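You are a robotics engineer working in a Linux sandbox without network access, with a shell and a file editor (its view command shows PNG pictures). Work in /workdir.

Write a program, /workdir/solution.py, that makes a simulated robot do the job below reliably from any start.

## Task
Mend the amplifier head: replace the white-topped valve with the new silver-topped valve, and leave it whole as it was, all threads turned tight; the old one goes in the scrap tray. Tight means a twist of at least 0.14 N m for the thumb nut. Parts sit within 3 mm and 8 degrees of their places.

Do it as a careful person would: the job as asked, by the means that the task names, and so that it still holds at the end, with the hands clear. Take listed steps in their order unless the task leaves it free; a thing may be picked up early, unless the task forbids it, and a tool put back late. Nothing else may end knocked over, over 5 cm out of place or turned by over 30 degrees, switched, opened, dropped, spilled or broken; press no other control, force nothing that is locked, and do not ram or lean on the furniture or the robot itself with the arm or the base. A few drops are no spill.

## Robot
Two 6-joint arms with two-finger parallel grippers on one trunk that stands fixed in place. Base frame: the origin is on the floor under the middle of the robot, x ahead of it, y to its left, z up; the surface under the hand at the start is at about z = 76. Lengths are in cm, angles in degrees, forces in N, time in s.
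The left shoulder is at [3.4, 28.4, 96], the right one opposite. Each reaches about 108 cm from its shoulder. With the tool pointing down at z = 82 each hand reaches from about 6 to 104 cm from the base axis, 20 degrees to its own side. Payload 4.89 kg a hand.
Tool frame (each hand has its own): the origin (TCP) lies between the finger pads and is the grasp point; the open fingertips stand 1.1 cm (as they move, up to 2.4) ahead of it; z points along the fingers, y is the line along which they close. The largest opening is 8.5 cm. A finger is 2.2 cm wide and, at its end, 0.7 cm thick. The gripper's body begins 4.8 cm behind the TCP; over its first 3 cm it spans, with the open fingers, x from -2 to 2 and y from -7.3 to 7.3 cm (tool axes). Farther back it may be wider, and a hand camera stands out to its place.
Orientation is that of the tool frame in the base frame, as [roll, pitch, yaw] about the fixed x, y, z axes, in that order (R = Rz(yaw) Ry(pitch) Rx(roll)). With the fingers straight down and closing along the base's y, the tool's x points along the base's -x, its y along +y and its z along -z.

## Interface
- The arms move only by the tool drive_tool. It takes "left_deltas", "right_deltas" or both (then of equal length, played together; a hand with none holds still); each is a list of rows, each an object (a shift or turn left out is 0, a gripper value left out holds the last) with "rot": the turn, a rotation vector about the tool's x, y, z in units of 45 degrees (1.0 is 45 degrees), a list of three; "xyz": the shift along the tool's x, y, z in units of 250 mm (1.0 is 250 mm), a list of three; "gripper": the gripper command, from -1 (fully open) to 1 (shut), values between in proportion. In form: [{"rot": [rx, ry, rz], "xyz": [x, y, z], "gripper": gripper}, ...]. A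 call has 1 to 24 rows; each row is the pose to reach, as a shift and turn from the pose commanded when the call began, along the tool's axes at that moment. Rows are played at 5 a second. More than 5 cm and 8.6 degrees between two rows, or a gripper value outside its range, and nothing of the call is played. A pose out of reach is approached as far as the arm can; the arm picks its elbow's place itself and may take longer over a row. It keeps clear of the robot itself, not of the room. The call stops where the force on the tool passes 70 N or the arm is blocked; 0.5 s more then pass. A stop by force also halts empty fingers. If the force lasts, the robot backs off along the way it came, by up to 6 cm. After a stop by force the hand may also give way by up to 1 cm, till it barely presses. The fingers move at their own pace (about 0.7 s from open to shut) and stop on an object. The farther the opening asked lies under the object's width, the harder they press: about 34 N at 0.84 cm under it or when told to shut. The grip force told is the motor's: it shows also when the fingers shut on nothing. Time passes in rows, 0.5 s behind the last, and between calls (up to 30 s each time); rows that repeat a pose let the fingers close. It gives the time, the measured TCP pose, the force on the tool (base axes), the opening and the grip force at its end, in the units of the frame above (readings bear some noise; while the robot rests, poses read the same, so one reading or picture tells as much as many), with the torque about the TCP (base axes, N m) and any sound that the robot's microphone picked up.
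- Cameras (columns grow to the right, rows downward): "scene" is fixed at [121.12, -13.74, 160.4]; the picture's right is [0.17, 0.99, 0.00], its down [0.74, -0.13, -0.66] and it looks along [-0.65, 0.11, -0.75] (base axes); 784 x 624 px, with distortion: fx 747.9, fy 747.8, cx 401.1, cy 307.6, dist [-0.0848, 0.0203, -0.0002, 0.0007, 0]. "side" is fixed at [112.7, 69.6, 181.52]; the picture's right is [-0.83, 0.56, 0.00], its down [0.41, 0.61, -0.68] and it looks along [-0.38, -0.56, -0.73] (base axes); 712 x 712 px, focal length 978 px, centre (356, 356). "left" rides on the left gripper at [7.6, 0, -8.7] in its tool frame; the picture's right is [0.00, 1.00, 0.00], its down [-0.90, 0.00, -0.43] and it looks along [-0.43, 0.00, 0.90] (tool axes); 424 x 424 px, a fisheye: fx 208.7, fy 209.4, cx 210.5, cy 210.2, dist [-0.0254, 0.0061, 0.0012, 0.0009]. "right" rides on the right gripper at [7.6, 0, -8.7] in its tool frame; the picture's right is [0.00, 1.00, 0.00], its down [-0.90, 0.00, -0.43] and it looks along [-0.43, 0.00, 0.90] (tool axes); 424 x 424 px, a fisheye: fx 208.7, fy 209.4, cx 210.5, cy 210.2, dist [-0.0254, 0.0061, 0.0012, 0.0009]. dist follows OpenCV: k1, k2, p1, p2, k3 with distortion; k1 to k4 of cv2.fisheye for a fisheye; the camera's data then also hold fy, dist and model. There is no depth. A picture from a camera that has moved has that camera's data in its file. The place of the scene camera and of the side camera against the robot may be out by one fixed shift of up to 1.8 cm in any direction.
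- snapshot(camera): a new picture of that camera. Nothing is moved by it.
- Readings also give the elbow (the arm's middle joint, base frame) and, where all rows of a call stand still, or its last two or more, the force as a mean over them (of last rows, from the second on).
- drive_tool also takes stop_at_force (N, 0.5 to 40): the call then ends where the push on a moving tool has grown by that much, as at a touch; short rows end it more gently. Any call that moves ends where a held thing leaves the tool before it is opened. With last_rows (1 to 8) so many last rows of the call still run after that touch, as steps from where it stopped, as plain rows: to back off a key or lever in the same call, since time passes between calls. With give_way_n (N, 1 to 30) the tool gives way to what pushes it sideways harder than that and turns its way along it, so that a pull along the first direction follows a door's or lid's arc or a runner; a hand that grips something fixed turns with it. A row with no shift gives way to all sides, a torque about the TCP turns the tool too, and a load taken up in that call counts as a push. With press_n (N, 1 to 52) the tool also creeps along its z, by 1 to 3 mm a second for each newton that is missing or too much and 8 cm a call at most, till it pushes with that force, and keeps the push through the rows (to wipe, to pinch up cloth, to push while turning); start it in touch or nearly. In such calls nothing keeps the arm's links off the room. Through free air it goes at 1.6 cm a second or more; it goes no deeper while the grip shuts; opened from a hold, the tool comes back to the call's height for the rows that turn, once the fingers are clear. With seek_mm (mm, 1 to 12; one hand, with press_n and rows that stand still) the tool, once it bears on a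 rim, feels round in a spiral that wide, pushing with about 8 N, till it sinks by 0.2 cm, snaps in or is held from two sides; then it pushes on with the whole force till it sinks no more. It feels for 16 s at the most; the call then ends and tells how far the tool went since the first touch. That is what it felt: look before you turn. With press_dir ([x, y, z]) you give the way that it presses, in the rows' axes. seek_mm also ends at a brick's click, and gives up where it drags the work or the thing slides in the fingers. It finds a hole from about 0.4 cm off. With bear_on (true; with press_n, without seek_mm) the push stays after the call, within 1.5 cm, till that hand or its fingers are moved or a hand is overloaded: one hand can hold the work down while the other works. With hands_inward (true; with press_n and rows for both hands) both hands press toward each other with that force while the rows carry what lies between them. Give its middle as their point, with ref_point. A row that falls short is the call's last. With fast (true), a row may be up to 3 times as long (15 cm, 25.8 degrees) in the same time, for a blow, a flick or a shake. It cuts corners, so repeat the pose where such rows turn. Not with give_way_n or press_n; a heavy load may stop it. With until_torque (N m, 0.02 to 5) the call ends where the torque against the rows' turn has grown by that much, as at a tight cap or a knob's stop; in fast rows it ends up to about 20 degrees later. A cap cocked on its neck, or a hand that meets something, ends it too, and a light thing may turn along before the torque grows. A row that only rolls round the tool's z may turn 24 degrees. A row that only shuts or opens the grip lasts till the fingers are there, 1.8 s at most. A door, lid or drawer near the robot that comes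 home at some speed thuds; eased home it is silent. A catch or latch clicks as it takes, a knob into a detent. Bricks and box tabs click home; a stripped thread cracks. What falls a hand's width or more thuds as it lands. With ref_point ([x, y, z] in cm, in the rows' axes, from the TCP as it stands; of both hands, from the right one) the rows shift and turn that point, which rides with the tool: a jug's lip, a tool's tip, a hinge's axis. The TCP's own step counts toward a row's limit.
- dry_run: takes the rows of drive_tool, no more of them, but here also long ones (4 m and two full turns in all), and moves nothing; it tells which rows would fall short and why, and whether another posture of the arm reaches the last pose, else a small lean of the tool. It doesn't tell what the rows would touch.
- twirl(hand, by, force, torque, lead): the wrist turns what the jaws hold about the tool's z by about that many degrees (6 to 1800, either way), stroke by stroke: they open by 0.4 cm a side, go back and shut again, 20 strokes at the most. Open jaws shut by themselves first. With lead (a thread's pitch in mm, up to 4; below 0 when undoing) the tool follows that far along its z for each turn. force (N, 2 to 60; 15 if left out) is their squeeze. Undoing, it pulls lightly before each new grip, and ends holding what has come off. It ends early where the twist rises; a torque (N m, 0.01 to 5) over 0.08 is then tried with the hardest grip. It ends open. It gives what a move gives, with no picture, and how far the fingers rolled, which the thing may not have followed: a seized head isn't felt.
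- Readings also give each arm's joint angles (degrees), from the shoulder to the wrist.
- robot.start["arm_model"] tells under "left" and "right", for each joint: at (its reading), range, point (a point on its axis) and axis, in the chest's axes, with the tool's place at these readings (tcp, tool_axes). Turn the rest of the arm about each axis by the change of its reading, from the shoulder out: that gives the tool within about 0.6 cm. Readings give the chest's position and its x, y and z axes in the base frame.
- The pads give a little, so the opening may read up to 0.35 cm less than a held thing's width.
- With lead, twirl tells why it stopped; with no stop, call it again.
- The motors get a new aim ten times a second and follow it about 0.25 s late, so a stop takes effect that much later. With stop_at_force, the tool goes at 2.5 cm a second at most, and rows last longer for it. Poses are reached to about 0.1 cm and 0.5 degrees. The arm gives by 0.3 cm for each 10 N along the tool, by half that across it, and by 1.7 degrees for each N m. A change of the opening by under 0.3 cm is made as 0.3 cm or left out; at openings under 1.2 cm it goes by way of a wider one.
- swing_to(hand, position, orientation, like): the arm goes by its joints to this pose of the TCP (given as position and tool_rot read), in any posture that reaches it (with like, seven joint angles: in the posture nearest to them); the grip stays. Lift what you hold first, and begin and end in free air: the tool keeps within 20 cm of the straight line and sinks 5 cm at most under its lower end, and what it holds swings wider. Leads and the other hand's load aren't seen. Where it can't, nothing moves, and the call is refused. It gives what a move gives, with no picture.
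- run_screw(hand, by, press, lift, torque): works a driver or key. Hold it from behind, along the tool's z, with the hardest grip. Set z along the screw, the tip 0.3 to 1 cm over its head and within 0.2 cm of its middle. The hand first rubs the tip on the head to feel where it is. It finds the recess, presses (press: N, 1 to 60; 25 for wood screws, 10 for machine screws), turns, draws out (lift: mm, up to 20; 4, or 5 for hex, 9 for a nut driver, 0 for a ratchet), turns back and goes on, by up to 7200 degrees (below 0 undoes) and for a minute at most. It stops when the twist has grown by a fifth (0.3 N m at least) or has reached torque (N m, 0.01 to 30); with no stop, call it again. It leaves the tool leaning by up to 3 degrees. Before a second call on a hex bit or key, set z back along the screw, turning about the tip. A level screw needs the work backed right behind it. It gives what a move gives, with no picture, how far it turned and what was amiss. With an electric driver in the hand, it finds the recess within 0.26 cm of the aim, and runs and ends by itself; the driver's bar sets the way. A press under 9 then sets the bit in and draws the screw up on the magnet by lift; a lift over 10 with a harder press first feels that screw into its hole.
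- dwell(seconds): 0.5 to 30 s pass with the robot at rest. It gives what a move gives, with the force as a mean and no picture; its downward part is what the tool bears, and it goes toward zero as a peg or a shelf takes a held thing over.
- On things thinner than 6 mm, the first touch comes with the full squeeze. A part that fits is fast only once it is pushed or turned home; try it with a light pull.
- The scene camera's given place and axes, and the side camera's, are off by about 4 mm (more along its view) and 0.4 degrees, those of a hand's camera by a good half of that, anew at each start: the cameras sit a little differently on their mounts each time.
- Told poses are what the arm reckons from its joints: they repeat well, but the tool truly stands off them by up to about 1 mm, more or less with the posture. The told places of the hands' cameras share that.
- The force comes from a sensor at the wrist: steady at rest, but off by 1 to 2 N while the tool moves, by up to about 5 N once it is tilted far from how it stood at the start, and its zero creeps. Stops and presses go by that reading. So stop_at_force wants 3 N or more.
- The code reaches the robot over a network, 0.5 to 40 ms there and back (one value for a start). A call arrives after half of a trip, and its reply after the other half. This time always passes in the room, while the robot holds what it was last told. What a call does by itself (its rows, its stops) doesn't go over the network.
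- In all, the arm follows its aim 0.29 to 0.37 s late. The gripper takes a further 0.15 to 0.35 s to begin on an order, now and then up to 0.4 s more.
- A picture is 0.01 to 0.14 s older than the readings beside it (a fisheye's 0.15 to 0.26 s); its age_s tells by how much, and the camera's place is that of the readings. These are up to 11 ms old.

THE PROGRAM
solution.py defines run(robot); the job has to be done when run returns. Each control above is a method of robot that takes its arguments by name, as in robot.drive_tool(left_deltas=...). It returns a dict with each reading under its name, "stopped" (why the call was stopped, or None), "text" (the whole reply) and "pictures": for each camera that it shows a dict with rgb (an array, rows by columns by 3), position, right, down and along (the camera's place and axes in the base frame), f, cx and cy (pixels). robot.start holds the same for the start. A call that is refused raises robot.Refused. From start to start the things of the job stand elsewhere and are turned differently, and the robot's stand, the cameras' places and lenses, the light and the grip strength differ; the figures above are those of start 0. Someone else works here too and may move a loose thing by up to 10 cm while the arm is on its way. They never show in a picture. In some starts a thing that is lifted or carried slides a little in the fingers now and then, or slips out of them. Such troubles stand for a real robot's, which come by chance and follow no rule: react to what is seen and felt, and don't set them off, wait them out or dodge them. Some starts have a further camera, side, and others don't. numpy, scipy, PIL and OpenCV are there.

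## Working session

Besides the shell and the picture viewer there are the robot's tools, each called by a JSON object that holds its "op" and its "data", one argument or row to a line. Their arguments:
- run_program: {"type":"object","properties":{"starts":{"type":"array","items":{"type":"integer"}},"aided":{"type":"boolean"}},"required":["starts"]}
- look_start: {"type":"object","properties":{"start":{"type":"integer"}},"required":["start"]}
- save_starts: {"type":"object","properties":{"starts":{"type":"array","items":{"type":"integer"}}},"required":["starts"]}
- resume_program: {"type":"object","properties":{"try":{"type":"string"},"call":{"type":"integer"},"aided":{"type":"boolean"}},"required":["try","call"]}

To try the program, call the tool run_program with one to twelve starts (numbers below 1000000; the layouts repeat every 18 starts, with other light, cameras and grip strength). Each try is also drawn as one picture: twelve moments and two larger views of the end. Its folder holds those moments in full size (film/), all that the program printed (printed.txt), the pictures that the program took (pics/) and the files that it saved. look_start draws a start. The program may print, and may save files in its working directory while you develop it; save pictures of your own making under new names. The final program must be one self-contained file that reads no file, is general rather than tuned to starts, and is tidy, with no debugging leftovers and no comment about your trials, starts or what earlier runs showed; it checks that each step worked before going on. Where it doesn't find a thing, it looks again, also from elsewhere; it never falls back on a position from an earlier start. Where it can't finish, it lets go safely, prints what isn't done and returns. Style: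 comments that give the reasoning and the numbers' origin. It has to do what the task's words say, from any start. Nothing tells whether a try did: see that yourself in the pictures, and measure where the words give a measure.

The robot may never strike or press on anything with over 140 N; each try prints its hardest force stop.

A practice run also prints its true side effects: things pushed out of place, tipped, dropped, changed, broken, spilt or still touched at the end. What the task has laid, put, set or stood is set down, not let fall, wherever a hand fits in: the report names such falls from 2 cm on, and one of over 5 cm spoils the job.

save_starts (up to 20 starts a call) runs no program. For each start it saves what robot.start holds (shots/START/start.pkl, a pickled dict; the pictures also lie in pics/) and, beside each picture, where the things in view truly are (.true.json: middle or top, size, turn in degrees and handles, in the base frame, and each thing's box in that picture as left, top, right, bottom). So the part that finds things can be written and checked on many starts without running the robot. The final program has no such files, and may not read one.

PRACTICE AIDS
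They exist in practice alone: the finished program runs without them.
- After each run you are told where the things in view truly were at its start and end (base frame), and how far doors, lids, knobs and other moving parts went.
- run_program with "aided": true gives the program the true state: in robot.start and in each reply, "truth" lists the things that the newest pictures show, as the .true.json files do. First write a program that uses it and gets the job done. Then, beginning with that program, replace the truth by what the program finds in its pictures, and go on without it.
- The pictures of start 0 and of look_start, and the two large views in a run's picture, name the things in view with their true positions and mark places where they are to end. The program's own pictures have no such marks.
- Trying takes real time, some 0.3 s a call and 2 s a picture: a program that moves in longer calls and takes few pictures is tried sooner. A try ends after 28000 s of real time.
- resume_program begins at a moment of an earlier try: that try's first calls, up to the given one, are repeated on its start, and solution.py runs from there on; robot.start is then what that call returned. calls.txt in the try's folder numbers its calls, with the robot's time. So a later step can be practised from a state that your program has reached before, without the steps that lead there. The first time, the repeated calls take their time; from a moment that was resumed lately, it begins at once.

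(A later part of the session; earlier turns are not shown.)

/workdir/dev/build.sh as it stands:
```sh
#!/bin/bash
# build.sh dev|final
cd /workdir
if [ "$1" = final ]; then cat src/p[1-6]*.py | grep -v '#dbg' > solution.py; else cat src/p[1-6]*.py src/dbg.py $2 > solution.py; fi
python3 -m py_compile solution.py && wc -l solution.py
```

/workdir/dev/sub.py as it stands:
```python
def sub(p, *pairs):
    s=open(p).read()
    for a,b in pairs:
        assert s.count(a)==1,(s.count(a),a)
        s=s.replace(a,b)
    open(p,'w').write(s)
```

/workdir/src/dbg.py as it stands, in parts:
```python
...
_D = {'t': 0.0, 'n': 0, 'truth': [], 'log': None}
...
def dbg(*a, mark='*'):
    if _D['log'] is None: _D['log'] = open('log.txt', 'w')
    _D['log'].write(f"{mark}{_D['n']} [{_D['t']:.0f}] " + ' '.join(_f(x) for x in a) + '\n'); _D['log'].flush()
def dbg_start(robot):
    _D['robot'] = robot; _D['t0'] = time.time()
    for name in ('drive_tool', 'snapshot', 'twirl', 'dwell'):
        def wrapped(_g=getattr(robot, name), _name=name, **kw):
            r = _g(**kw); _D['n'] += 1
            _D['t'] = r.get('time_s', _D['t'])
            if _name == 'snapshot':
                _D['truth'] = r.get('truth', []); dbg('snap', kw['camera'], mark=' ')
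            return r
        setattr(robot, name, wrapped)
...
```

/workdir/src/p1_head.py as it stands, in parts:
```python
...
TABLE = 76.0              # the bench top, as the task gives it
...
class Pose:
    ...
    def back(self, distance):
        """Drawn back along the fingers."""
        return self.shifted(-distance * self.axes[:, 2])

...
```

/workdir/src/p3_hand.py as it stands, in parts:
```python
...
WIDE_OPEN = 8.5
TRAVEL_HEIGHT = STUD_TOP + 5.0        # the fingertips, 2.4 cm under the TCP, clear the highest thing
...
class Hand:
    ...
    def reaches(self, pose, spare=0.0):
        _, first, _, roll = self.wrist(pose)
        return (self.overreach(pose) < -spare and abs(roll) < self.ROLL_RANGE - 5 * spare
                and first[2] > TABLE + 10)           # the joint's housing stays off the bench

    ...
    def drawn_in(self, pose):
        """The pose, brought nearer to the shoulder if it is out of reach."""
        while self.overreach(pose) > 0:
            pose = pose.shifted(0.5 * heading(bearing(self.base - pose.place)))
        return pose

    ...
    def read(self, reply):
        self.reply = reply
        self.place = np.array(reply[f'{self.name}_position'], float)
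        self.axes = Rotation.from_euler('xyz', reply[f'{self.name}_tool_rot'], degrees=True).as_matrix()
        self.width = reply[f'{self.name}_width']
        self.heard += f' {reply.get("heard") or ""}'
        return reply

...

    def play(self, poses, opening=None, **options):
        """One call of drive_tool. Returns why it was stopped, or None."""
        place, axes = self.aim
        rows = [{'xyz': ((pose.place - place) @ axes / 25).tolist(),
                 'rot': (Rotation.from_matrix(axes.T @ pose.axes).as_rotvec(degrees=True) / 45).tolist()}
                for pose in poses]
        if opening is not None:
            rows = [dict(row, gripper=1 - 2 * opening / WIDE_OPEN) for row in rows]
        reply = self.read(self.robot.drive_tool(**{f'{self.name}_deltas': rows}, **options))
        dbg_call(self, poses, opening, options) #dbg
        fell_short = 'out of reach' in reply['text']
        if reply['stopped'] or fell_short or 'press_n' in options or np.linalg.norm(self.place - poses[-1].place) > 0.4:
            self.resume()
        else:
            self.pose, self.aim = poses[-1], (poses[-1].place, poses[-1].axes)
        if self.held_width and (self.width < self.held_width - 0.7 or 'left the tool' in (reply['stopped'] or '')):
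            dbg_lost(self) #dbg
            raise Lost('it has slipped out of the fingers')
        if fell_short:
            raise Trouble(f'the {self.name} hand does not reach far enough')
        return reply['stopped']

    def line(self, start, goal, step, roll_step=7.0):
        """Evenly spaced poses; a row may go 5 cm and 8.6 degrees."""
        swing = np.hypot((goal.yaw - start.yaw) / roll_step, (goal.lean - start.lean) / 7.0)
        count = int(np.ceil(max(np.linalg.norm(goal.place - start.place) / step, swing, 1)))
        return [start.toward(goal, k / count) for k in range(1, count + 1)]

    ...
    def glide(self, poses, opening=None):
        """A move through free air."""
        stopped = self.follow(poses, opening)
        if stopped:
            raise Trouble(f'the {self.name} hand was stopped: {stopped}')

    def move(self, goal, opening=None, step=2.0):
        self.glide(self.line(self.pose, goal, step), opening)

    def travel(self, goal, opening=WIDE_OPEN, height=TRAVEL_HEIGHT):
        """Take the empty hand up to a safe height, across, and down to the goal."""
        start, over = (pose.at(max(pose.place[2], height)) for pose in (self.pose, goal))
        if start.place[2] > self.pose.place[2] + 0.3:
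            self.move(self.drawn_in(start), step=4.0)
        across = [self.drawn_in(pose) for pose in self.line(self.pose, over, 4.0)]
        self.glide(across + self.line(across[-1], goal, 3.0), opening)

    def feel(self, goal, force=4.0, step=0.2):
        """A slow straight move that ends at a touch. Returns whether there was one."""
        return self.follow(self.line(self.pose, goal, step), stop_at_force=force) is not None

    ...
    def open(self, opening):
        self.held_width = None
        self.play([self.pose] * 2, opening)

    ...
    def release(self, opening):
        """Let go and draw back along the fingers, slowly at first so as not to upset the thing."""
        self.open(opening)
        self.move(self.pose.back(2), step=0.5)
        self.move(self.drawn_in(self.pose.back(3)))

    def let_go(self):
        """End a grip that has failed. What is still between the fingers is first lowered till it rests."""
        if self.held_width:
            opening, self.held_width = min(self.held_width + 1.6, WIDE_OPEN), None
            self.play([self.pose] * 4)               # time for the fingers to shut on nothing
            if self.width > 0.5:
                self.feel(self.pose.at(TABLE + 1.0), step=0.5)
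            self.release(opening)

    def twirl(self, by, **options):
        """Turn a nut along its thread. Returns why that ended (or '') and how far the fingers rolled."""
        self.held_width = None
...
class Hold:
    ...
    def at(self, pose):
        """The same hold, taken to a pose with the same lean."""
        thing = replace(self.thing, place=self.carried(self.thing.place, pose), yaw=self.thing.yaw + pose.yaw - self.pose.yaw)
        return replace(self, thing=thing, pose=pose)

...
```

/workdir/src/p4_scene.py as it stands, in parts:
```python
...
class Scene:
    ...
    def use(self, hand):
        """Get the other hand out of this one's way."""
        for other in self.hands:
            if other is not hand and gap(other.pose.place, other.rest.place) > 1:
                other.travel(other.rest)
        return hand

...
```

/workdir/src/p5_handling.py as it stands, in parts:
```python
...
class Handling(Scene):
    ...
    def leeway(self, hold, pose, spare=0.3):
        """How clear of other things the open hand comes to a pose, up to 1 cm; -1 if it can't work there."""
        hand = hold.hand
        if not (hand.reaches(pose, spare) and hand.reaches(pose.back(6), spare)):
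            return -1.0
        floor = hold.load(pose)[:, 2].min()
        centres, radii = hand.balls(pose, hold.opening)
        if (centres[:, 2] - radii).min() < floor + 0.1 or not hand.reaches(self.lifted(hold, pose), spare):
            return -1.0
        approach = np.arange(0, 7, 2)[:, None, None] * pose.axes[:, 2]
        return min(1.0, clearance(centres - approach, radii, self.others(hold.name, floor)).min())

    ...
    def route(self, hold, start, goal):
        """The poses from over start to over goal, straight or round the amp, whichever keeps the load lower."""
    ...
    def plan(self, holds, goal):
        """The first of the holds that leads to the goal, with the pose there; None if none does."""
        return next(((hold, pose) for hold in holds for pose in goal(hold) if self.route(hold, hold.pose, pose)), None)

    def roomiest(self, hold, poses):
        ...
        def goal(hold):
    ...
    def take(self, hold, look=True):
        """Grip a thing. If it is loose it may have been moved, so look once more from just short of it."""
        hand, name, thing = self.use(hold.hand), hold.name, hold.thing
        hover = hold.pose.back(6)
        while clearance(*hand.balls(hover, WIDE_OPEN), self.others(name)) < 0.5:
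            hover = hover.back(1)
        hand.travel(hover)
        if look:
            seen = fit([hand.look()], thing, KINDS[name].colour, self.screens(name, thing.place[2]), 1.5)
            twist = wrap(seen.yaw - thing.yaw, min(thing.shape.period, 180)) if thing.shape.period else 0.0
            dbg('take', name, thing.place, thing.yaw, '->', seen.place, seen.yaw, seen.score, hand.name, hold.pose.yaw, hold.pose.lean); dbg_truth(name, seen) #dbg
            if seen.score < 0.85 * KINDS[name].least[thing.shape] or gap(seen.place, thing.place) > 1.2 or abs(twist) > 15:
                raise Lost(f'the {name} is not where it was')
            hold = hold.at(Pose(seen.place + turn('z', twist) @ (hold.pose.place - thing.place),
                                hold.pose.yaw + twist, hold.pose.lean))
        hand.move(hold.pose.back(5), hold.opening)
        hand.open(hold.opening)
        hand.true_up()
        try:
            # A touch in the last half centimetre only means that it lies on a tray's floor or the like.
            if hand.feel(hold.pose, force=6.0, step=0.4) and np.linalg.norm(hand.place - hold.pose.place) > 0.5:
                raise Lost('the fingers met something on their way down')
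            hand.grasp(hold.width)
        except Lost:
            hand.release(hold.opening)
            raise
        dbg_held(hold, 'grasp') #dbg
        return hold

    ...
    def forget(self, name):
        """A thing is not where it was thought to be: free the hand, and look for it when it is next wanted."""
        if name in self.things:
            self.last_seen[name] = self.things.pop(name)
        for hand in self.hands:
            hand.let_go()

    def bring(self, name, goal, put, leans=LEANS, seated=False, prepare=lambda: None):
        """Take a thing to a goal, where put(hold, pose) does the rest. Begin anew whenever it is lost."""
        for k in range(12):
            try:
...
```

```bash
cd /workdir; cut -c1-420 runs/028_start4/printed.txt; for s in 0 1 3 6 8 10 11 12 14; do echo == $s; dev/lg 027_start$s 200 | grep "again\|LOST\|  all\|carry\|seek\|rubbed\|thud\|held carried"; done
```

```text
0.13200592994689941 {'stopped': None, 'text': 'every row is in reach', 'every row is in reach': '', 'truth': [{'name': 'valve cage', 'centre': [53.5, 0.0, 85.0], 'size': [13.4, 5.6, 8.0], 'yaw': -90.0, 'tilt': 0, 'foot_top_z': [81.0, 89.0]}, {'name': 'silver-topped valve', 'centre': [53.5, 2.2, 84.2], 'size': [3.2, 3.2, 8.0], 'yaw': -90.0, 'tilt': 0, 'foot_top_z': [80.2, 88.2]}, {'name': 'silver-topped valve', 'centr
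0.3068523406982422 {'stopped': None, 'text': 'right hand would fall short: row 2, 3 (row 2: joint 3 at its end (1 is at the shoulder); short by 43.5 cm and 0.0 degrees; another posture of the arm reaches the last pose)', 'right hand would fall short': 'row 2, 3 (row 2: joint 3 at its end (1 is at the shoulder); short by 43.5 cm and 0.0 degrees; another posture of the arm reaches the last pose)', 'truth': [{'name': 'v
0.20861339569091797 {'stopped': None, 'text': 'right hand would fall short: row 1 (row 1: the arm would meet the other arm; short by 19.5 cm and 0.0 degrees; no clear posture reaches the last pose from here; it does with the tool turned by [21.0, -21.0, 0.0] degrees about the base axes)', 'right hand would fall short': 'row 1 (row 1: the arm would meet the other arm; short by 19.5 cm and 0.0 degrees; no clear posture
== 0
*105 [235] carry left nut left [73.53  5.34 92.7 ] -> [74.77 10.12 88.7 ] 89.93 0.00 lowest max 91.20 7
+109 [239]    held carried thumb nu [ 0.03  0.08 -0.05] w=2.17 yaw -34 tilt 0 hand 90 0
*157 [375] carry right nut right [73.38 -5.37 92.7 ] -> [ 74.75 -10.18  87.7 ] 89.93 0.00 lowest max 91.20 13
+161 [380]    held carried thumb nu [ 0.05 -0.12 -0.05] w=2.17 yaw -79 tilt 0 hand 90 0
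*185 [426] carry cage right [73.46 -0.03 88.5 ] -> [ 89.  -12.   83.5] 29.93 0.00 lowest max 91.20 15
+189 [432]    held carried valve ca [ 0.1 -0.1  0. ] w=5.55 yaw -150 tilt 0 hand 30 0
*213 [471] carry old valve right [73.34 -2.87 87.27] -> [ 73.42 -30.02  79.28] -90.03 60.00 lowest max 83.20 42
+218 [483]    held carried white-to [-0.02 -0.09  0.09] w=2.85 yaw 94 tilt 84 hand -90 60
*260 [551] carry new valve left [77.99 28.29 79.16] -> [71.18 34.57 79.16] 43.09 0.00 lowest max 79.70 8
+264 [555]    held carried silver-t [-0.1  0.  -0.1] w=2.79 yaw -34 tilt 92 hand 43 0
*278 [578] carry new valve left [71.32 34.48 78.69] -> [68.7  32.25 82.34] 43.09 -45.00 lowest max 80.32 14
+282 [584]    held carried silver-t [0.1 0.1 0. ] w=2.76 yaw -125 tilt 2 hand 43 -45
*305 [623] carry new valve left [69.75 33.07 83.21] -> [73.57 -2.24 87.41] 89.90 0.00 lowest max 82.20 40
+310 [635]    held carried silver-t [ 0.03 -0.26  0.  ] w=2.85 yaw -36 tilt 1 hand 90 0
!313 [644] l 4x [73.59 -2.24 88.34] 90 0 err [-0.14  0.28 -0.85] o=None w=2.85 gf=34.0 f=[1.2, -0.8, 1.2] m=0.03 press_n=10 seek_mm=5 the left tool went since the first touch=(-0.14 0.27 -0.86) stoppe
*313 [644] valve seek [-0.12  0.28  0.08]
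*329 [671] carry cage right [ 88.96 -12.02  83.5 ] -> [73.34 -0.01 88.5 ] 89.97 0.00 lowest max 91.20 15
+333 [677]    held carried valve ca [0.06 0.11 0.1 ] w=5.55 yaw -90 tilt 0 hand 90 0
!336 [694] r 4x [73.34 -0.02 89.92] 90 0 err [ 0.11 -0.04 -1.4 ] o=None w=5.55 gf=33.8 f=[0.1, -1.0, 1.6] m=0.0 press_n=10 seek_mm=5 the right tool went since the first touch=(0.11 -0.01 -0.27) stoppe
*336 [694] cage seek [ 0.11 -0.05  0.02]
*361 [737] carry left nut left [74.8  10.05 88.7 ] -> [73.58  5.36 92.75] -90.00 0.00 lowest max 91.20 6
+365 [741]    held carried thumb nu [0.02 0.14 0.05] w=2.17 yaw -37 tilt 1 hand -90 0
*367 [761] nut seek [-0.07 -0.08 -0.7 ]
*416 [937] carry right nut right [ 74.67 -10.21  87.7 ] -> [73.34 -5.41 92.75] 90.00 0.00 lowest max 91.20 6
+420 [942]    held carried thumb nu [0.06 0.01 0.05] w=2.2 yaw -91 tilt 0 hand 90 0
== 1
*105 [218] carry left nut left [83.46 10.4  92.56] -> [84.85 15.13 88.7 ] 89.84 0.00 lowest max 91.20 8
+109 [222]    held carried thumb nu [ 0.05 -0.03  0.15] w=2.03 yaw -113 tilt 0 hand 90 0
*157 [354] carry right nut right [83.6  -0.39 92.56] -> [84.79 -5.17 87.7 ] 89.84 0.00 lowest max 91.20 13
+161 [359]    held carried thumb nu [0.01 0.07 0.15] w=2.03 yaw -68 tilt 0 hand 90 0
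*185 [404] carry cage left [83.52  4.98 88.5 ] -> [92.  24.  83.5] -60.16 0.00 lowest max 91.20 16
+189 [411]    held carried valve ca [-0.1  0.   0. ] w=5.57 yaw -60 tilt 0 hand -60 0
*214 [454] carry old valve right [83.43  2.15 87.27] -> [ 84.52 -22.69  79.28] -75.17 60.00 lowest max 83.20 40
+219 [466]    held carried white-to [ 0.04 -0.14  0.09] w=2.85 yaw 106 tilt 84 hand -75 60
*239 [500] carry new valve left [69.95 26.53 78.69] -> [81.96 22.84 82.34] -18.03 -45.00 lowest max 80.07 23
+243 [508]    held carried silver-t [0.1  0.   0.47] w=2.85 yaw 11 tilt 2 hand -18 -45
*266 [543] carry new valve left [83.13 22.51 83.21] -> [83.59  2.75 87.41] -90.15 0.00 lowest max 82.20 27
+271 [552]    held carried silver-t [0.01 0.15 0.  ] w=2.85 yaw -34 tilt 1 hand -90 0
*288 [577] carry cage left [92.03 24.04 83.5 ] -> [83.6   4.95 88.5 ] -90.15 0.00 lowest max 91.20 16
+292 [584]    held carried valve ca [ 0.   -0.05 -0.1 ] w=5.6 yaw -90 tilt 0 hand -90 0
!295 [602] l 4x [83.58  4.99 89.25] -90 0 err [-0.13 -0.11 -0.71] o=None w=5.6 gf=32.7 f=[0.8, 0.3, -1.3] m=-0.06 press_n=10 seek_mm=5 the left tool went since the first touch=(-0.15 -0.06 -0.20) stop
*295 [602] cage seek [-0.15 -0.07  0.04]
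*321 [652] carry left nut left [84.92 15.01 88.7 ] -> [83.61 10.35 92.75] -90.00 0.00 lowest max 91.20 6
+325 [656]    held carried thumb nu [-0.01  0.05  0.05] w=2.03 yaw -111 tilt 1 hand -90 0
!327 [664] l 4x [83.56 10.37 92.59] -90 -0 err [-0.08  0.02 -0.5 ] o=None w=2.03 gf=33.2 f=[-0.3, -0.2, 0.9] m=0.01 press_n=6 seek_mm=4 the left tool went since the first touch=(-0.02 0.00 -0.01) stop
*327 [664] nut seek [-0.13  0.04 -0.66]
== 3
*105 [215] carry left nut left [68.46  0.34 92.61] -> [69.79  5.16 88.7 ] 89.97 0.00 lowest max 91.20 7
+109 [219]    held carried thumb nu [0.01 0.04 0.05] w=2.04 yaw -112 tilt 0 hand 90 0
*157 [352] carry right nut right [ 68.52 -10.35  92.67] -> [ 69.78 -15.14  87.7 ] 89.97 0.00 lowest max 91.20 12
+161 [357]    held carried thumb nu [ 0.02 -0.16  0.05] w=2.15 yaw -81 tilt 0 hand 90 0
*185 [401] carry cage right [68.48 -4.99 88.5 ] -> [ 83.  -15.   83.5] -0.03 0.00 lowest max 91.20 14
+189 [407]    held carried valve ca [0. 0. 0.] w=5.55 yaw -180 tilt 1 hand -0 0
*213 [445] carry old valve right [68.59 -7.92 87.27] -> [ 71.97 -35.44  79.28] -74.90 60.00 lowest max 83.20 42
+218 [457]    held carried white-to [ 0.1  -0.2  -0.11] w=2.85 yaw 102 tilt 84 hand -75 60
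*238 [489] carry new valve left [69.48 29.25 78.69] -> [75.49 28.91 82.34] 89.62 -45.00 lowest max 80.32 14
+242 [495]    held carried silver-t [0.1 0.2 0.3] w=2.85 yaw -94 tilt 2 hand 90 -45
*266 [536] carry new valve left [75.69 30.07 83.21] -> [68.37 -7.12 87.41] 89.84 0.00 lowest max 82.20 33
+271 [546]    held carried silver-t [ 0.03 -0.08  0.  ] w=2.85 yaw -4 tilt 1 hand 90 0
*289 [576] carry cage right [ 83.06 -15.07  83.5 ] -> [68.59 -5.07 88.5 ] 90.10 0.00 lowest max 91.20 14
+293 [581]    held carried valve ca [ 0.01 -0.13  0.  ] w=5.55 yaw -90 tilt 0 hand 90 0
!296 [598] r 4x [68.56 -4.96 89.8 ] 90 -0 err [-0.11  0.02 -1.36] o=None w=5.55 gf=39.6 f=[0.9, 0.7, -0.8] m=-0.03 press_n=10 seek_mm=5 the right tool went since the first touch=(-0.08 0.02 -0.27) sto
*296 [598] cage seek [-0.14  0.13 -0.06]
*320 [635] carry left nut left [69.75  5.33 88.7 ] -> [68.4   0.49 92.75] 45.00 0.00 lowest max 91.20 6
+324 [639]    held carried thumb nu [0.   0.01 0.05] w=2.04 yaw -111 tilt 1 hand 45 0
*373 [799] carry right nut right [ 69.82 -15.34  87.7 ] -> [ 68.6  -10.46  92.75] -90.00 0.00 lowest max 91.20 6
+377 [803]    held carried thumb nu [0.   0.06 0.05] w=2.18 yaw -95 tilt 0 hand -90 0
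== 6
*105 [224] carry left nut left [63.49  5.33 92.62] -> [64.8  10.13 88.7 ] 89.82 0.00 lowest max 91.20 7
*106 [225] LOST left [63.49  5.35 93.77] 0.00
*108 [228]   all ((valve ca [63.5  0.  85. ] -90.00 0) (silver-t [63.5  2.2 84.2] -90.00 0) (silver-t [70.  29.  77.6] -145.00 92) (thumb nu [63.5  5.4 90.1] -76.00 0) (thumb nu [63.5 -5.4 89.5] -90.0
*108 [228] again left nut
*130 [268] carry left nut left [63.64  5.4  91.55] -> [64.8  10.13 88.7 ] 89.82 0.00 lowest max 91.20 14
+134 [273]    held carried thumb nu [-0.   -0.23  0.65] w=2.11 yaw 14 tilt 0 hand 90 0
*182 [409] carry right nut right [63.48 -5.44 92.69] -> [ 64.74 -10.17  87.7 ] 89.82 0.00 lowest max 91.20 13
+186 [414]    held carried thumb nu [ 0.06  0.07 -0.05] w=2.05 yaw -23 tilt 0 hand 90 0
*210 [460] carry cage right [63.47 -0.01 88.5 ] -> [77.   9.  83.5] 89.82 0.00 lowest max 91.20 13
+214 [466]    held carried valve ca [0. 0. 0.] w=5.54 yaw -90 tilt 0 hand 90 0
*238 [504] carry old valve right [63.61 -2.89 87.27] -> [ 55.06 -23.45  79.28] 104.98 60.00 lowest max 83.20 33
+243 [514]    held carried white-to [-0.03 -0.01 -0.01] w=2.84 yaw -76 tilt 84 hand 105 60
*263 [548] carry new valve left [70.03 29.83 78.67] -> [74.17 25.06 79.22] -99.32 -45.00 lowest max 79.95 14
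+267 [554]    held carried silver-t [ 0.   -0.1   0.08] w=3.2 yaw 84 tilt 2 hand -99 -45
*290 [591] carry new valve left [73.97 24.18 83.21] -> [63.31 -2.19 87.41] 89.66 0.00 lowest max 82.20 38
+295 [603]    held carried silver-t [-0.01  0.09  0.1 ] w=2.81 yaw 174 tilt 0 hand 90 0
!298 [614] l 4x [63.35 -2.25 88.2 ] 90 0 err [ 0.34 -0.09 -0.63] o=None w=2.81 gf=33.8 f=[-0.8, -0.3, 1.7] m=0.02 press_n=10 seek_mm=5 the left tool went since the first touch=(0.27 -0.04 0.03) stoppe
*298 [614] valve seek [ 0.38 -0.15  0.16]
*314 [640] carry cage left [76.97  9.06 83.5 ] -> [63.33  0.01 88.5 ] -90.34 0.00 lowest max 91.20 13
+318 [646]    held carried valve ca [-0.03 -0.11  0.  ] w=5.54 yaw -90 tilt 0 hand -90 0
!321 [662] l 4x [63.41  0.03 89.86] -90 -0 err [ 0.15  0.06 -1.36] o=None w=5.54 gf=33.5 f=[-1.1, 0.8, 4.0] m=-0.09 press_n=10 seek_mm=5 the left tool went since the first touch=(0.15 0.02 -0.25) stop
*321 [662] cage seek [ 0.23  0.08 -0.  ]
*347 [711] carry left nut left [64.67  9.98 88.7 ] -> [63.36  5.41 92.75] -90.00 0.00 lowest max 91.20 6
+351 [715]    held carried thumb nu [ 0.04 -0.11  0.05] w=2.05 yaw 23 tilt 0 hand -90 0
*400 [884] carry right nut right [ 64.86 -10.11  87.7 ] -> [63.61 -5.43 92.75] 90.00 0.00 lowest max 91.20 6
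+404 [889]    held carried thumb nu [-0.01  0.13  0.05] w=2.11 yaw -30 tilt 0 hand 90 0
== 8
*105 [232] carry left nut left [78.5   0.38 92.64] -> [79.82  5.11 88.7 ] 89.89 0.00 lowest max 91.20 7
+109 [236]    held carried thumb nu [-0.02 -0.01 -0.05] w=2.04 yaw -22 tilt 1 hand 90 0
*157 [360] carry right nut right [ 78.61 -10.43  92.53] -> [ 79.78 -15.19  87.7 ] 89.89 0.00 lowest max 91.20 12
+161 [365]    held carried thumb nu [-0.08  0.09  0.15] w=2.04 yaw -157 tilt 0 hand 90 0
*185 [411] carry cage right [78.5  -5.04 88.5 ] -> [ 90.5 -18.   83.5] 59.89 0.00 lowest max 91.20 14
+189 [418]    held carried valve ca [0.  0.  0.1] w=5.56 yaw -120 tilt 0 hand 60 0
*213 [455] carry old valve right [78.6  -7.8  87.27] -> [ 78.   -34.22  79.28] -74.96 60.00 lowest max 83.20 39
+218 [467]    held carried white-to [ 0.17 -0.02  0.19] w=2.83 yaw 103 tilt 84 hand -75 60
*238 [500] carry new valve left [70.99 15.43 78.69] -> [75.17 25.96 81.44] 72.27 -45.00 lowest max 80.22 14
*240 [502] LOST left [70.99 15.47 82.87] 2.35
*242 [505]   all ((valve ca [ 90.5 -18.   80. ] -120.00 0) (silver-t [78.5 -2.8 84.2] -90.00 0) (silver-t [70.2 11.4 77.6] 143.00 92) (thumb nu [79.8  5.1 86.7] -22.00 0) (thumb nu [ 79.7 -15.1  85.7]
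*242 [505] again new valve it has slipped out of the fingers
*259 [532] again new valve the new valve is not where it was
*277 [563] carry new valve left [70.31 19.77 78.69] -> [75.32 25.92 82.34] 80.45 -45.00 lowest max 80.32 14
+281 [569]    held carried silver-t [0.  0.  0.4] w=2.76 yaw 99 tilt 2 hand 80 -45
*305 [609] carry new valve left [75.58 26.86 83.21] -> [78.39 -7.33 87.41] 89.74 0.00 lowest max 82.20 34
+310 [620]    held carried silver-t [ 0.11 -0.07 -0.1 ] w=2.81 yaw -171 tilt 1 hand 90 0
*328 [651] carry cage right [ 90.64 -17.97  83.5 ] -> [78.6  -4.95 88.5 ] 90.04 0.00 lowest max 91.20 14
+332 [657]    held carried valve ca [ 0.1  -0.15  0.  ] w=5.56 yaw -90 tilt 0 hand 90 0
*350 [698] rubbed 0.02
*372 [744] carry left nut left [79.72  4.99 88.7 ] -> [78.43  0.28 92.75] -90.00 0.00 lowest max 91.20 6
+376 [747]    held carried thumb nu [-0.03  0.02  0.05] w=2.04 yaw -22 tilt 0 hand -90 0
*425 [922] carry right nut right [ 79.84 -15.08  87.7 ] -> [ 78.6  -10.34  92.75] -90.00 0.00 lowest max 91.20 6
+429 [926]    held carried thumb nu [ 0.1  -0.06  0.05] w=2.16 yaw -173 tilt 0 hand -90 0
*431 [946] nut seek [-0.06 -0.04 -0.75]
== 10
*105 [234] carry left nut left [78.49 10.31 92.67] -> [79.8  15.08 88.7 ] 89.85 0.00 lowest max 91.20 8
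+109 [239]    held carried thumb nu [-0.    0.12 -0.05] w=2.15 yaw -37 tilt 0 hand 90 0
*157 [372] carry right nut right [78.52 -0.4  92.73] -> [79.75 -5.22 87.7 ] 89.85 0.00 lowest max 91.20 13
+161 [377]    held carried thumb nu [-0.05 -0.08 -0.05] w=2.15 yaw -81 tilt 0 hand 90 0
*185 [422] carry cage left [78.48  4.94 88.5 ] -> [92.  21.  83.5] -90.15 0.00 lowest max 91.20 16
+189 [429]    held carried valve ca [0.  0.1 0. ] w=5.55 yaw -90 tilt 0 hand -90 0
*214 [471] carry old valve right [78.44  2.16 87.27] -> [ 75.48 -25.1   79.28] -89.93 60.00 lowest max 83.20 40
+219 [483]    held carried white-to [ 0.12 -0.11 -0.01] w=2.85 yaw 90 tilt 84 hand -90 60
*239 [516] carry new valve left [81.04 24.09 79.16] -> [86.05 35.7  79.16] 89.18 0.00 lowest max 79.70 27
+244 [525]    held carried silver-t [-0.1 -0.1 -0.1] w=2.75 yaw 13 tilt 93 hand 89 0
*258 [548] carry new valve left [85.93 36.63 78.69] -> [85.05 33.97 82.34] 29.18 -45.00 lowest max 80.21 17
+262 [554]    held carried silver-t [ 0.    0.   -0.07] w=2.75 yaw -137 tilt 3 hand 29 -45
*285 [594] carry new valve left [86.07 34.29 83.21] -> [78.5   2.66 87.41] 89.62 0.00 lowest max 82.20 40
+290 [606]    held carried silver-t [ 0.   -0.16 -0.4 ] w=2.73 yaw -46 tilt 0 hand 90 0
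!293 [613] l 4x [78.56  2.64 88.71] 90 0 err [ 0.08  0.2  -0.85] o=None w=2.73 gf=41.6 f=[0.2, -0.2, 2.2] m=0.0 press_n=10 seek_mm=5 the left tool went since the first touch=(0.05 0.22 -0.85) stopped 
*293 [613] valve seek [0.14 0.18 0.45]
*309 [639] carry cage left [92.06 20.98 83.5 ] -> [78.51  4.86 88.5 ] -90.38 0.00 lowest max 91.20 16
+313 [645]    held carried valve ca [-0.11  0.14 -0.3 ] w=5.6 yaw -91 tilt 1 hand -90 0
*341 [702] carry left nut left [79.9  15.02 88.7 ] -> [78.55 10.26 92.75] -90.00 0.00 lowest max 91.20 6
+345 [706]    held carried thumb nu [-0.05  0.24  0.05] w=2.15 yaw -34 tilt 0 hand -90 0
!347 [714] l 4x [78.55 10.19 92.62] -90 0 err [-0.08  0.02 -0.5 ] o=None w=2.12 gf=41.7 f=[-0.1, -0.2, 0.7] m=-0.01 press_n=6 seek_mm=4 the left tool went since the first touch=(-0.03 0.02 -0.02) stop
*347 [714] nut seek [-0.08 -0.05 -0.63]
*396 [886] carry right nut right [79.69 -5.17 87.7 ] -> [78.45 -0.38 92.75] 90.00 0.00 lowest max 91.20 6
+400 [890]    held carried thumb nu [ 0.05 -0.12  0.05] w=2.2 yaw -91 tilt 0 hand 90 0
*402 [911] nut seek [ 0.07  0.11 -0.77]
== 11
*105 [242] carry left nut left [83.49  0.43 92.66] -> [84.8   5.15 88.7 ] 90.14 0.00 lowest max 91.20 7
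+109 [246]    held carried thumb nu [ 0.   -0.05 -0.05] w=2.16 yaw -36 tilt 0 hand 90 0
*157 [373] carry right nut right [ 83.36 -10.29  92.63] -> [ 84.84 -15.15  87.7 ] 90.14 0.00 lowest max 91.20 12
+161 [378]    held carried thumb nu [-0.04 -0.15 -0.05] w=2.04 yaw -158 tilt 0 hand 90 0
*184 [423] carry cage left [83.52 -4.67 88.46] -> [96.21 12.17 83.46] 150.14 16.00 lowest max 91.20 16
+188 [430]    held carried valve ca [ 0.1 -0.1  0. ] w=5.56 yaw -30 tilt 0 hand 150 16
*213 [477] carry old valve right [83.5  -7.54 87.4 ] -> [ 88.79 -34.63  80.41] -89.86 60.00 lowest max 82.20 45
+218 [490]    held carried white-to [ 0.02 -0.11 -0.01] w=2.83 yaw 89 tilt 68 hand -90 60
*238 [526] carry new valve left [73.94 19.89 78.69] -> [78.91 11.98 82.34] 0.89 -45.00 lowest max 80.07 23
+242 [534]    held carried silver-t [ 0.2   0.   -0.43] w=2.76 yaw 169 tilt 3 hand 1 -45
*266 [578] carry new valve right [79.97 11.7  83.2 ] -> [83.5  -7.54 87.4 ] -89.86 8.00 lowest max 82.20 25
+270 [586]    held carried silver-t [0.1  0.11 0.  ] w=2.76 yaw 169 tilt 0 hand -90 8
*288 [619] carry cage left [96.36 12.22 83.46] -> [83.55 -4.56 88.46] 90.13 16.00 lowest max 91.20 16
+292 [625]    held carried valve ca [ 0.05 -0.01  0.  ] w=5.56 yaw -90 tilt 0 hand 90 16
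!295 [643] l 4x [83.49 -4.65 89.62] 90 16 err [ 0.02 -0.02 -1.16] o=None w=5.56 gf=43.4 f=[-0.7, -1.9, 0.4] m=0.06 press_n=10 seek_mm=5 the left tool went since the first touch=(0.04 -0.02 -0.26) stop
*295 [643] cage seek [-0.04 -0.11  0.  ]
== 12
*106 [245] carry left nut left [68.45 15.38 92.69] -> [69.77 20.1  88.7 ] 89.89 0.00 lowest max 91.20 8
+110 [250]    held carried thumb nu [ 0.03 -0.   -0.05] w=2.04 yaw -68 tilt 0 hand 90 0
*158 [395] carry right nut right [68.48  4.57 92.65] -> [69.73 -0.2  87.7 ] 89.89 0.00 lowest max 91.20 14
+162 [401]    held carried thumb nu [-0.03 -0.    0.05] w=2.16 yaw -81 tilt 0 hand 90 0
*186 [448] carry cage left [68.45  9.95 88.5 ] -> [84.5 16.5 83.5] -150.11 0.00 lowest max 91.20 14
+190 [454]    held carried valve ca [ 0.   0.1 -0.1] w=5.57 yaw -150 tilt 1 hand -150 0
*216 [506] carry old valve left [68.43  8.36 87.27] -> [ 60.05 -19.51  79.28] -149.88 60.00 lowest max 82.20 37
+221 [518]    held carried white-to [-0.02  0.07  0.19] w=2.81 yaw 152 tilt 84 hand -150 60
*244 [560] carry new valve left [71.05 42.33 78.67] -> [68.35 49.02 79.22] -108.76 -45.00 lowest max 79.93 15
*247 [566] LOST left [68.34 49.06 83.09] 0.00
*249 [569]   all ((valve ca [84.5 16.5 80. ] -150.00 0) (silver-t [68.5 12.2 84.2] -90.00 0) (silver-t [65.7 43.  77.6] 158.00 92) (thumb nu [69.8 20.1 86.7] -68.00 0) (thumb nu [69.7 -0.2 85.7] -81.0
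*249 [569] again new valve it has slipped out of the fingers
*271 [606] carry new valve left [64.82 40.61 78.69] -> [65.45 45.99 82.34] -114.60 -45.00 lowest max 80.32 14
+275 [612]    held carried silver-t [ 0.   0.1 -0.2] w=2.81 yaw 115 tilt 3 hand -115 -45
*298 [650] carry new valve left [65.11 45.21 83.21] -> [68.47  7.8  87.41] 89.66 0.00 lowest max 82.20 37
+303 [662]    held carried silver-t [-0.07 -0.1  -0.2 ] w=2.81 yaw -160 tilt 1 hand 90 0
*320 [690] carry cage left [84.55 16.5  83.5 ] -> [68.48 10.   88.5 ] 89.66 0.00 lowest max 91.20 14
+324 [696]    held carried valve ca [ 0.12 -0.    0.  ] w=5.59 yaw -90 tilt 0 hand 90 0
*352 [756] carry left nut left [69.83 20.11 88.7 ] -> [68.51 15.4  92.75] -90.00 0.00 lowest max 91.20 6
+356 [760]    held carried thumb nu [-0.01  0.   -0.05] w=2.04 yaw -66 tilt 0 hand -90 0
!358 [769] l 4x [68.53 15.41 92.62] -90 0 err [-0.06  0.04 -0.53] o=None w=2.04 gf=40.6 f=[2.9, 0.2, 1.3] m=0.01 press_n=6 seek_mm=4 the left tool went since the first touch=(-0.02 0.00 -0.02) stopped
*358 [769] nut seek [-0.04  0.05 -0.66]
*406 [946] carry right nut right [69.71 -0.26 87.7 ] -> [68.44  4.51 92.75] 90.00 0.00 lowest max 91.20 6
+410 [951]    held carried thumb nu [-0.04 -0.01  0.05] w=2.16 yaw -84 tilt 0 hand 90 0
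== 14
*105 [242] carry left nut left [83.45  5.42 92.63] -> [84.81 10.11 88.7 ] 89.87 0.00 lowest max 91.20 8
+109 [247]    held carried thumb nu [-0.01 -0.01  0.05] w=2.16 yaw -36 tilt 0 hand 90 0
*157 [376] carry right nut right [83.52 -5.44 92.58] -> [ 84.77 -10.19  87.7 ] 89.87 0.00 lowest max 91.20 12
+161 [382]    held carried thumb nu [-0.07 -0.01  0.05] w=2.04 yaw -158 tilt 0 hand 90 0
*185 [431] carry cage right [83.49 -0.21 88.49] -> [ 92.   -22.67  83.49] -90.13 8.00 lowest max 91.20 18
+189 [438]    held carried valve ca [ 0.   0.1 -0.2] w=5.57 yaw -90 tilt 0 hand -90 8
*213 [478] carry old valve right [83.43 -2.94 87.27] -> [ 80.42 -30.9   79.28] -74.91 60.00 lowest max 83.20 38
+218 [490]    held carried white-to [ 0.06 -0.03  0.09] w=2.83 yaw 104 tilt 84 hand -75 60
*238 [525] carry new valve left [83.25 30.78 79.14] -> [87.75 37.01 79.14] 161.99 0.00 lowest max 79.70 27
+243 [534]    held carried silver-t [ 0.   0.1 -0.1] w=3.19 yaw -114 tilt 93 hand 162 0
*257 [558] carry new valve left [83.73 38.71 78.69] -> [86.23 36.43 82.34] 101.99 -45.00 lowest max 80.21 17
+261 [565]    held carried silver-t [0.   0.2  0.03] w=2.77 yaw -93 tilt 3 hand 102 -45
*285 [609] carry new valve left [86.41 37.56 83.2 ] -> [83.54 -1.98 87.4 ] 89.64 8.00 lowest max 82.20 42
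+290 [621]    held carried silver-t [-0.14 -0.1   0.2 ] w=2.83 yaw -3 tilt 0 hand 90 8
!293 [634] l 4x [83.52 -2.   88.22] 90 8 err [-0.31  0.11 -0.69] o=None w=2.83 gf=43.1 f=[2.5, 0.1, 0.9] m=0.01 press_n=10 seek_mm=5 the left tool went since the first touch=(-0.28 0.05 0.04) stopped 
*293 [634] valve seek [-0.33  0.09  0.13]
*309 [661] carry cage right [ 91.92 -22.63  83.49] -> [83.43 -0.25 88.49] -89.91 8.00 lowest max 91.20 18
+313 [669]    held carried valve ca [-0.03  0.08  0.  ] w=5.57 yaw -90 tilt 0 hand -90 8
!316 [686] r 4x [83.46 -0.24 89.81] -90 8 err [ 0.09  0.   -1.36] o=None w=5.57 gf=42.8 f=[0.1, 0.1, 2.4] m=0.01 press_n=10 seek_mm=5 the right tool went since the first touch=(0.09 0.06 -0.27) stoppe
*316 [686] cage seek [ 0.12  0.01 -0.04]
*342 [736] carry left nut left [84.89 10.   88.7 ] -> [83.58  5.4  92.75] -90.00 0.00 lowest max 91.20 6
+346 [740]    held carried thumb nu [0.02 0.1  0.05] w=2.16 yaw -37 tilt 0 hand -90 0
!348 [747] l 4x [83.62  5.43 92.7 ] -90 -0 err [-0.14 -0.05 -0.58] o=None w=2.16 gf=42.6 f=[0.6, -1.1, 0.3] m=-0.01 press_n=6 seek_mm=4 the left tool went since the first touch=(-0.13 -0.03 -0.57) sto
*348 [747] nut seek [-0.1  -0.02 -0.63]
*396 [928] carry right nut right [ 84.62 -10.31  87.7 ] -> [83.44 -5.48 92.75] -90.00 0.00 lowest max 91.20 6
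+400 [933]    held carried thumb nu [-0.04  0.08  0.05] w=2.16 yaw -171 tilt 0 hand -90 0
```

```bash
cd /workdir; cat > /tmp/e.py <<'E'
exec(open('dev/sub.py').read())
sub('src/p3_hand.py',
("""    def play(self, poses, opening=None, **options):
        \"\"\"One call of drive_tool. Returns why it was stopped, or None.\"\"\"
        place, axes = self.aim
        rows = [{'xyz': ((pose.place - place) @ axes / 25).tolist(),
                 'rot': (Rotation.from_matrix(axes.T @ pose.axes).as_rotvec(degrees=True) / 45).tolist()}
                for pose in poses]
        if opening is not None:
            rows = [dict(row, gripper=1 - 2 * opening / WIDE_OPEN) for row in rows]
        reply = self.read(self.robot.drive_tool(**{f'{self.name}_deltas': rows}, **options))
""","""    def rows(self, poses, opening=None):
        place, axes = self.aim
        grip = {} if opening is None else {'gripper': 1 - 2 * opening / WIDE_OPEN}
        return {f'{self.name}_deltas': [
            {'xyz': ((pose.place - place) @ axes / 25).tolist(),
             'rot': (Rotation.from_matrix(axes.T @ pose.axes).as_rotvec(degrees=True) / 45).tolist(), **grip}
            for pose in poses]}

    def can_carry(self, start, way):
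        \"\"\"Whether the arm can get to a pose and follow a way from there. The robot also knows its own body.\"\"\"
        def some(poses, count):                      # 24 rows in all
            return [poses[k] for k in np.linspace(0, len(poses) - 1, count).round().astype(int)]

        return 'fall short' not in self.robot.dry_run(**self.rows(some(self.way_to(start), 9) + some(way, 15)))['text']

    def play(self, poses, opening=None, **options):
        \"\"\"One call of drive_tool. Returns why it was stopped, or None.\"\"\"
        reply = self.read(self.robot.drive_tool(**self.rows(poses, opening), **options))
"""),
("""    def travel(self, goal, opening=WIDE_OPEN, height=TRAVEL_HEIGHT):
        \"\"\"Take the empty hand up to a safe height, across, and down to the goal.\"\"\"
        start, over = (pose.at(max(pose.place[2], height)) for pose in (self.pose, goal))
        if start.place[2] > self.pose.place[2] + 0.3:
            self.move(self.drawn_in(start), step=4.0)
        across = [self.drawn_in(pose) for pose in self.line(self.pose, over, 4.0)]
        self.glide(across + self.line(across[-1], goal, 3.0), opening)
""","""    def raised(self, pose, height):
        return self.drawn_in(pose.at(max(pose.place[2], height)))

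    def way_to(self, goal, height=TRAVEL_HEIGHT):
        \"\"\"The poses across at a safe height and down to a goal.\"\"\"
        across = [self.drawn_in(pose) for pose in self.line(self.raised(self.pose, height), self.raised(goal, height), 4.0)]
        return across + self.line(across[-1], goal, 3.0)

    def travel(self, goal, opening=WIDE_OPEN, height=TRAVEL_HEIGHT):
        \"\"\"Take the empty hand to a goal. It rises before the fingers move.\"\"\"
        if height > self.pose.place[2] + 0.3:
            self.move(self.raised(self.pose, height), step=4.0)
        self.glide(self.way_to(goal, height), opening)
"""),
("""            if self.width > 0.5:
                self.feel(self.pose.at(TABLE + 1.0), step=0.5)
            self.release(opening)
""","""            if self.width > 0.5:
                self.held_width = self.width
                with contextlib.suppress(Lost):
                    self.feel(self.pose.at(TABLE + 1.0), step=0.5)
            self.release(opening)
"""))
sub('src/p5_handling.py',
("hand.reaches(pose.back(6), spare)","hand.reaches(pose.back(3), spare)"),
("""        return next(((hold, pose) for hold in holds for pose in goal(hold) if self.route(hold, hold.pose, pose)), None)
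""","""        for hold in holds:
            ways = (way + [pose] for pose in goal(hold) if (way := self.route(hold, hold.pose, pose)))
            for way in itertools.islice(ways, 4):
                if self.use(hold.hand).can_carry(hold.pose, way):
                    return hold, way[-1]
                dbg('dry run says no', hold.name, hold.hand.name, hold.pose.place, hold.pose.yaw, hold.pose.lean, way[-1].place, way[-1].yaw, way[-1].lean, _D['dry']) #dbg
        return None
"""),
("        hand.travel(hover)\n","        hand.travel(hand.drawn_in(hover))\n"),
("hand.move(hold.pose.back(5), hold.opening)","hand.move(hand.drawn_in(hold.pose.back(5)), hold.opening)"))
sub('src/p6_job.py',
("""        for hand in self.hands:
            with contextlib.suppress(Trouble, hand.robot.Refused):
                hand.let_go()
            with contextlib.suppress(Trouble, hand.robot.Refused):
                hand.travel(hand.rest)
""","""        \"\"\"Clear the hands. One that cannot set its load down stays where it is rather than drop it.\"\"\"
        for hand in self.hands:
            with contextlib.suppress(Trouble, hand.robot.Refused):
                hand.let_go()
                hand.travel(hand.rest)
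"""))
sub('src/dbg.py',("('drive_tool', 'snapshot', 'twirl', 'dwell')","('drive_tool', 'snapshot', 'twirl', 'dwell', 'dry_run')"),
("            if _name == 'snapshot':","            if _name == 'dry_run': _D['dry'] = r['text'][:200]\n            if _name == 'snapshot':"))
E
python3 /tmp/e.py; dev/build.sh dev; cat runs/028_start4/calls.txt
```

```text
1577 solution.py
1 0.1 s dry_run
2 0.1 s dry_run
3 0.1 s dry_run
```

```bash
cd /workdir; sed -i 's/self.raised(goal, height), 4.0)\]/self.raised(goal, height), 3.5)]/' src/p3_hand.py; dev/build.sh dev
```

```text
1577 solution.py
```

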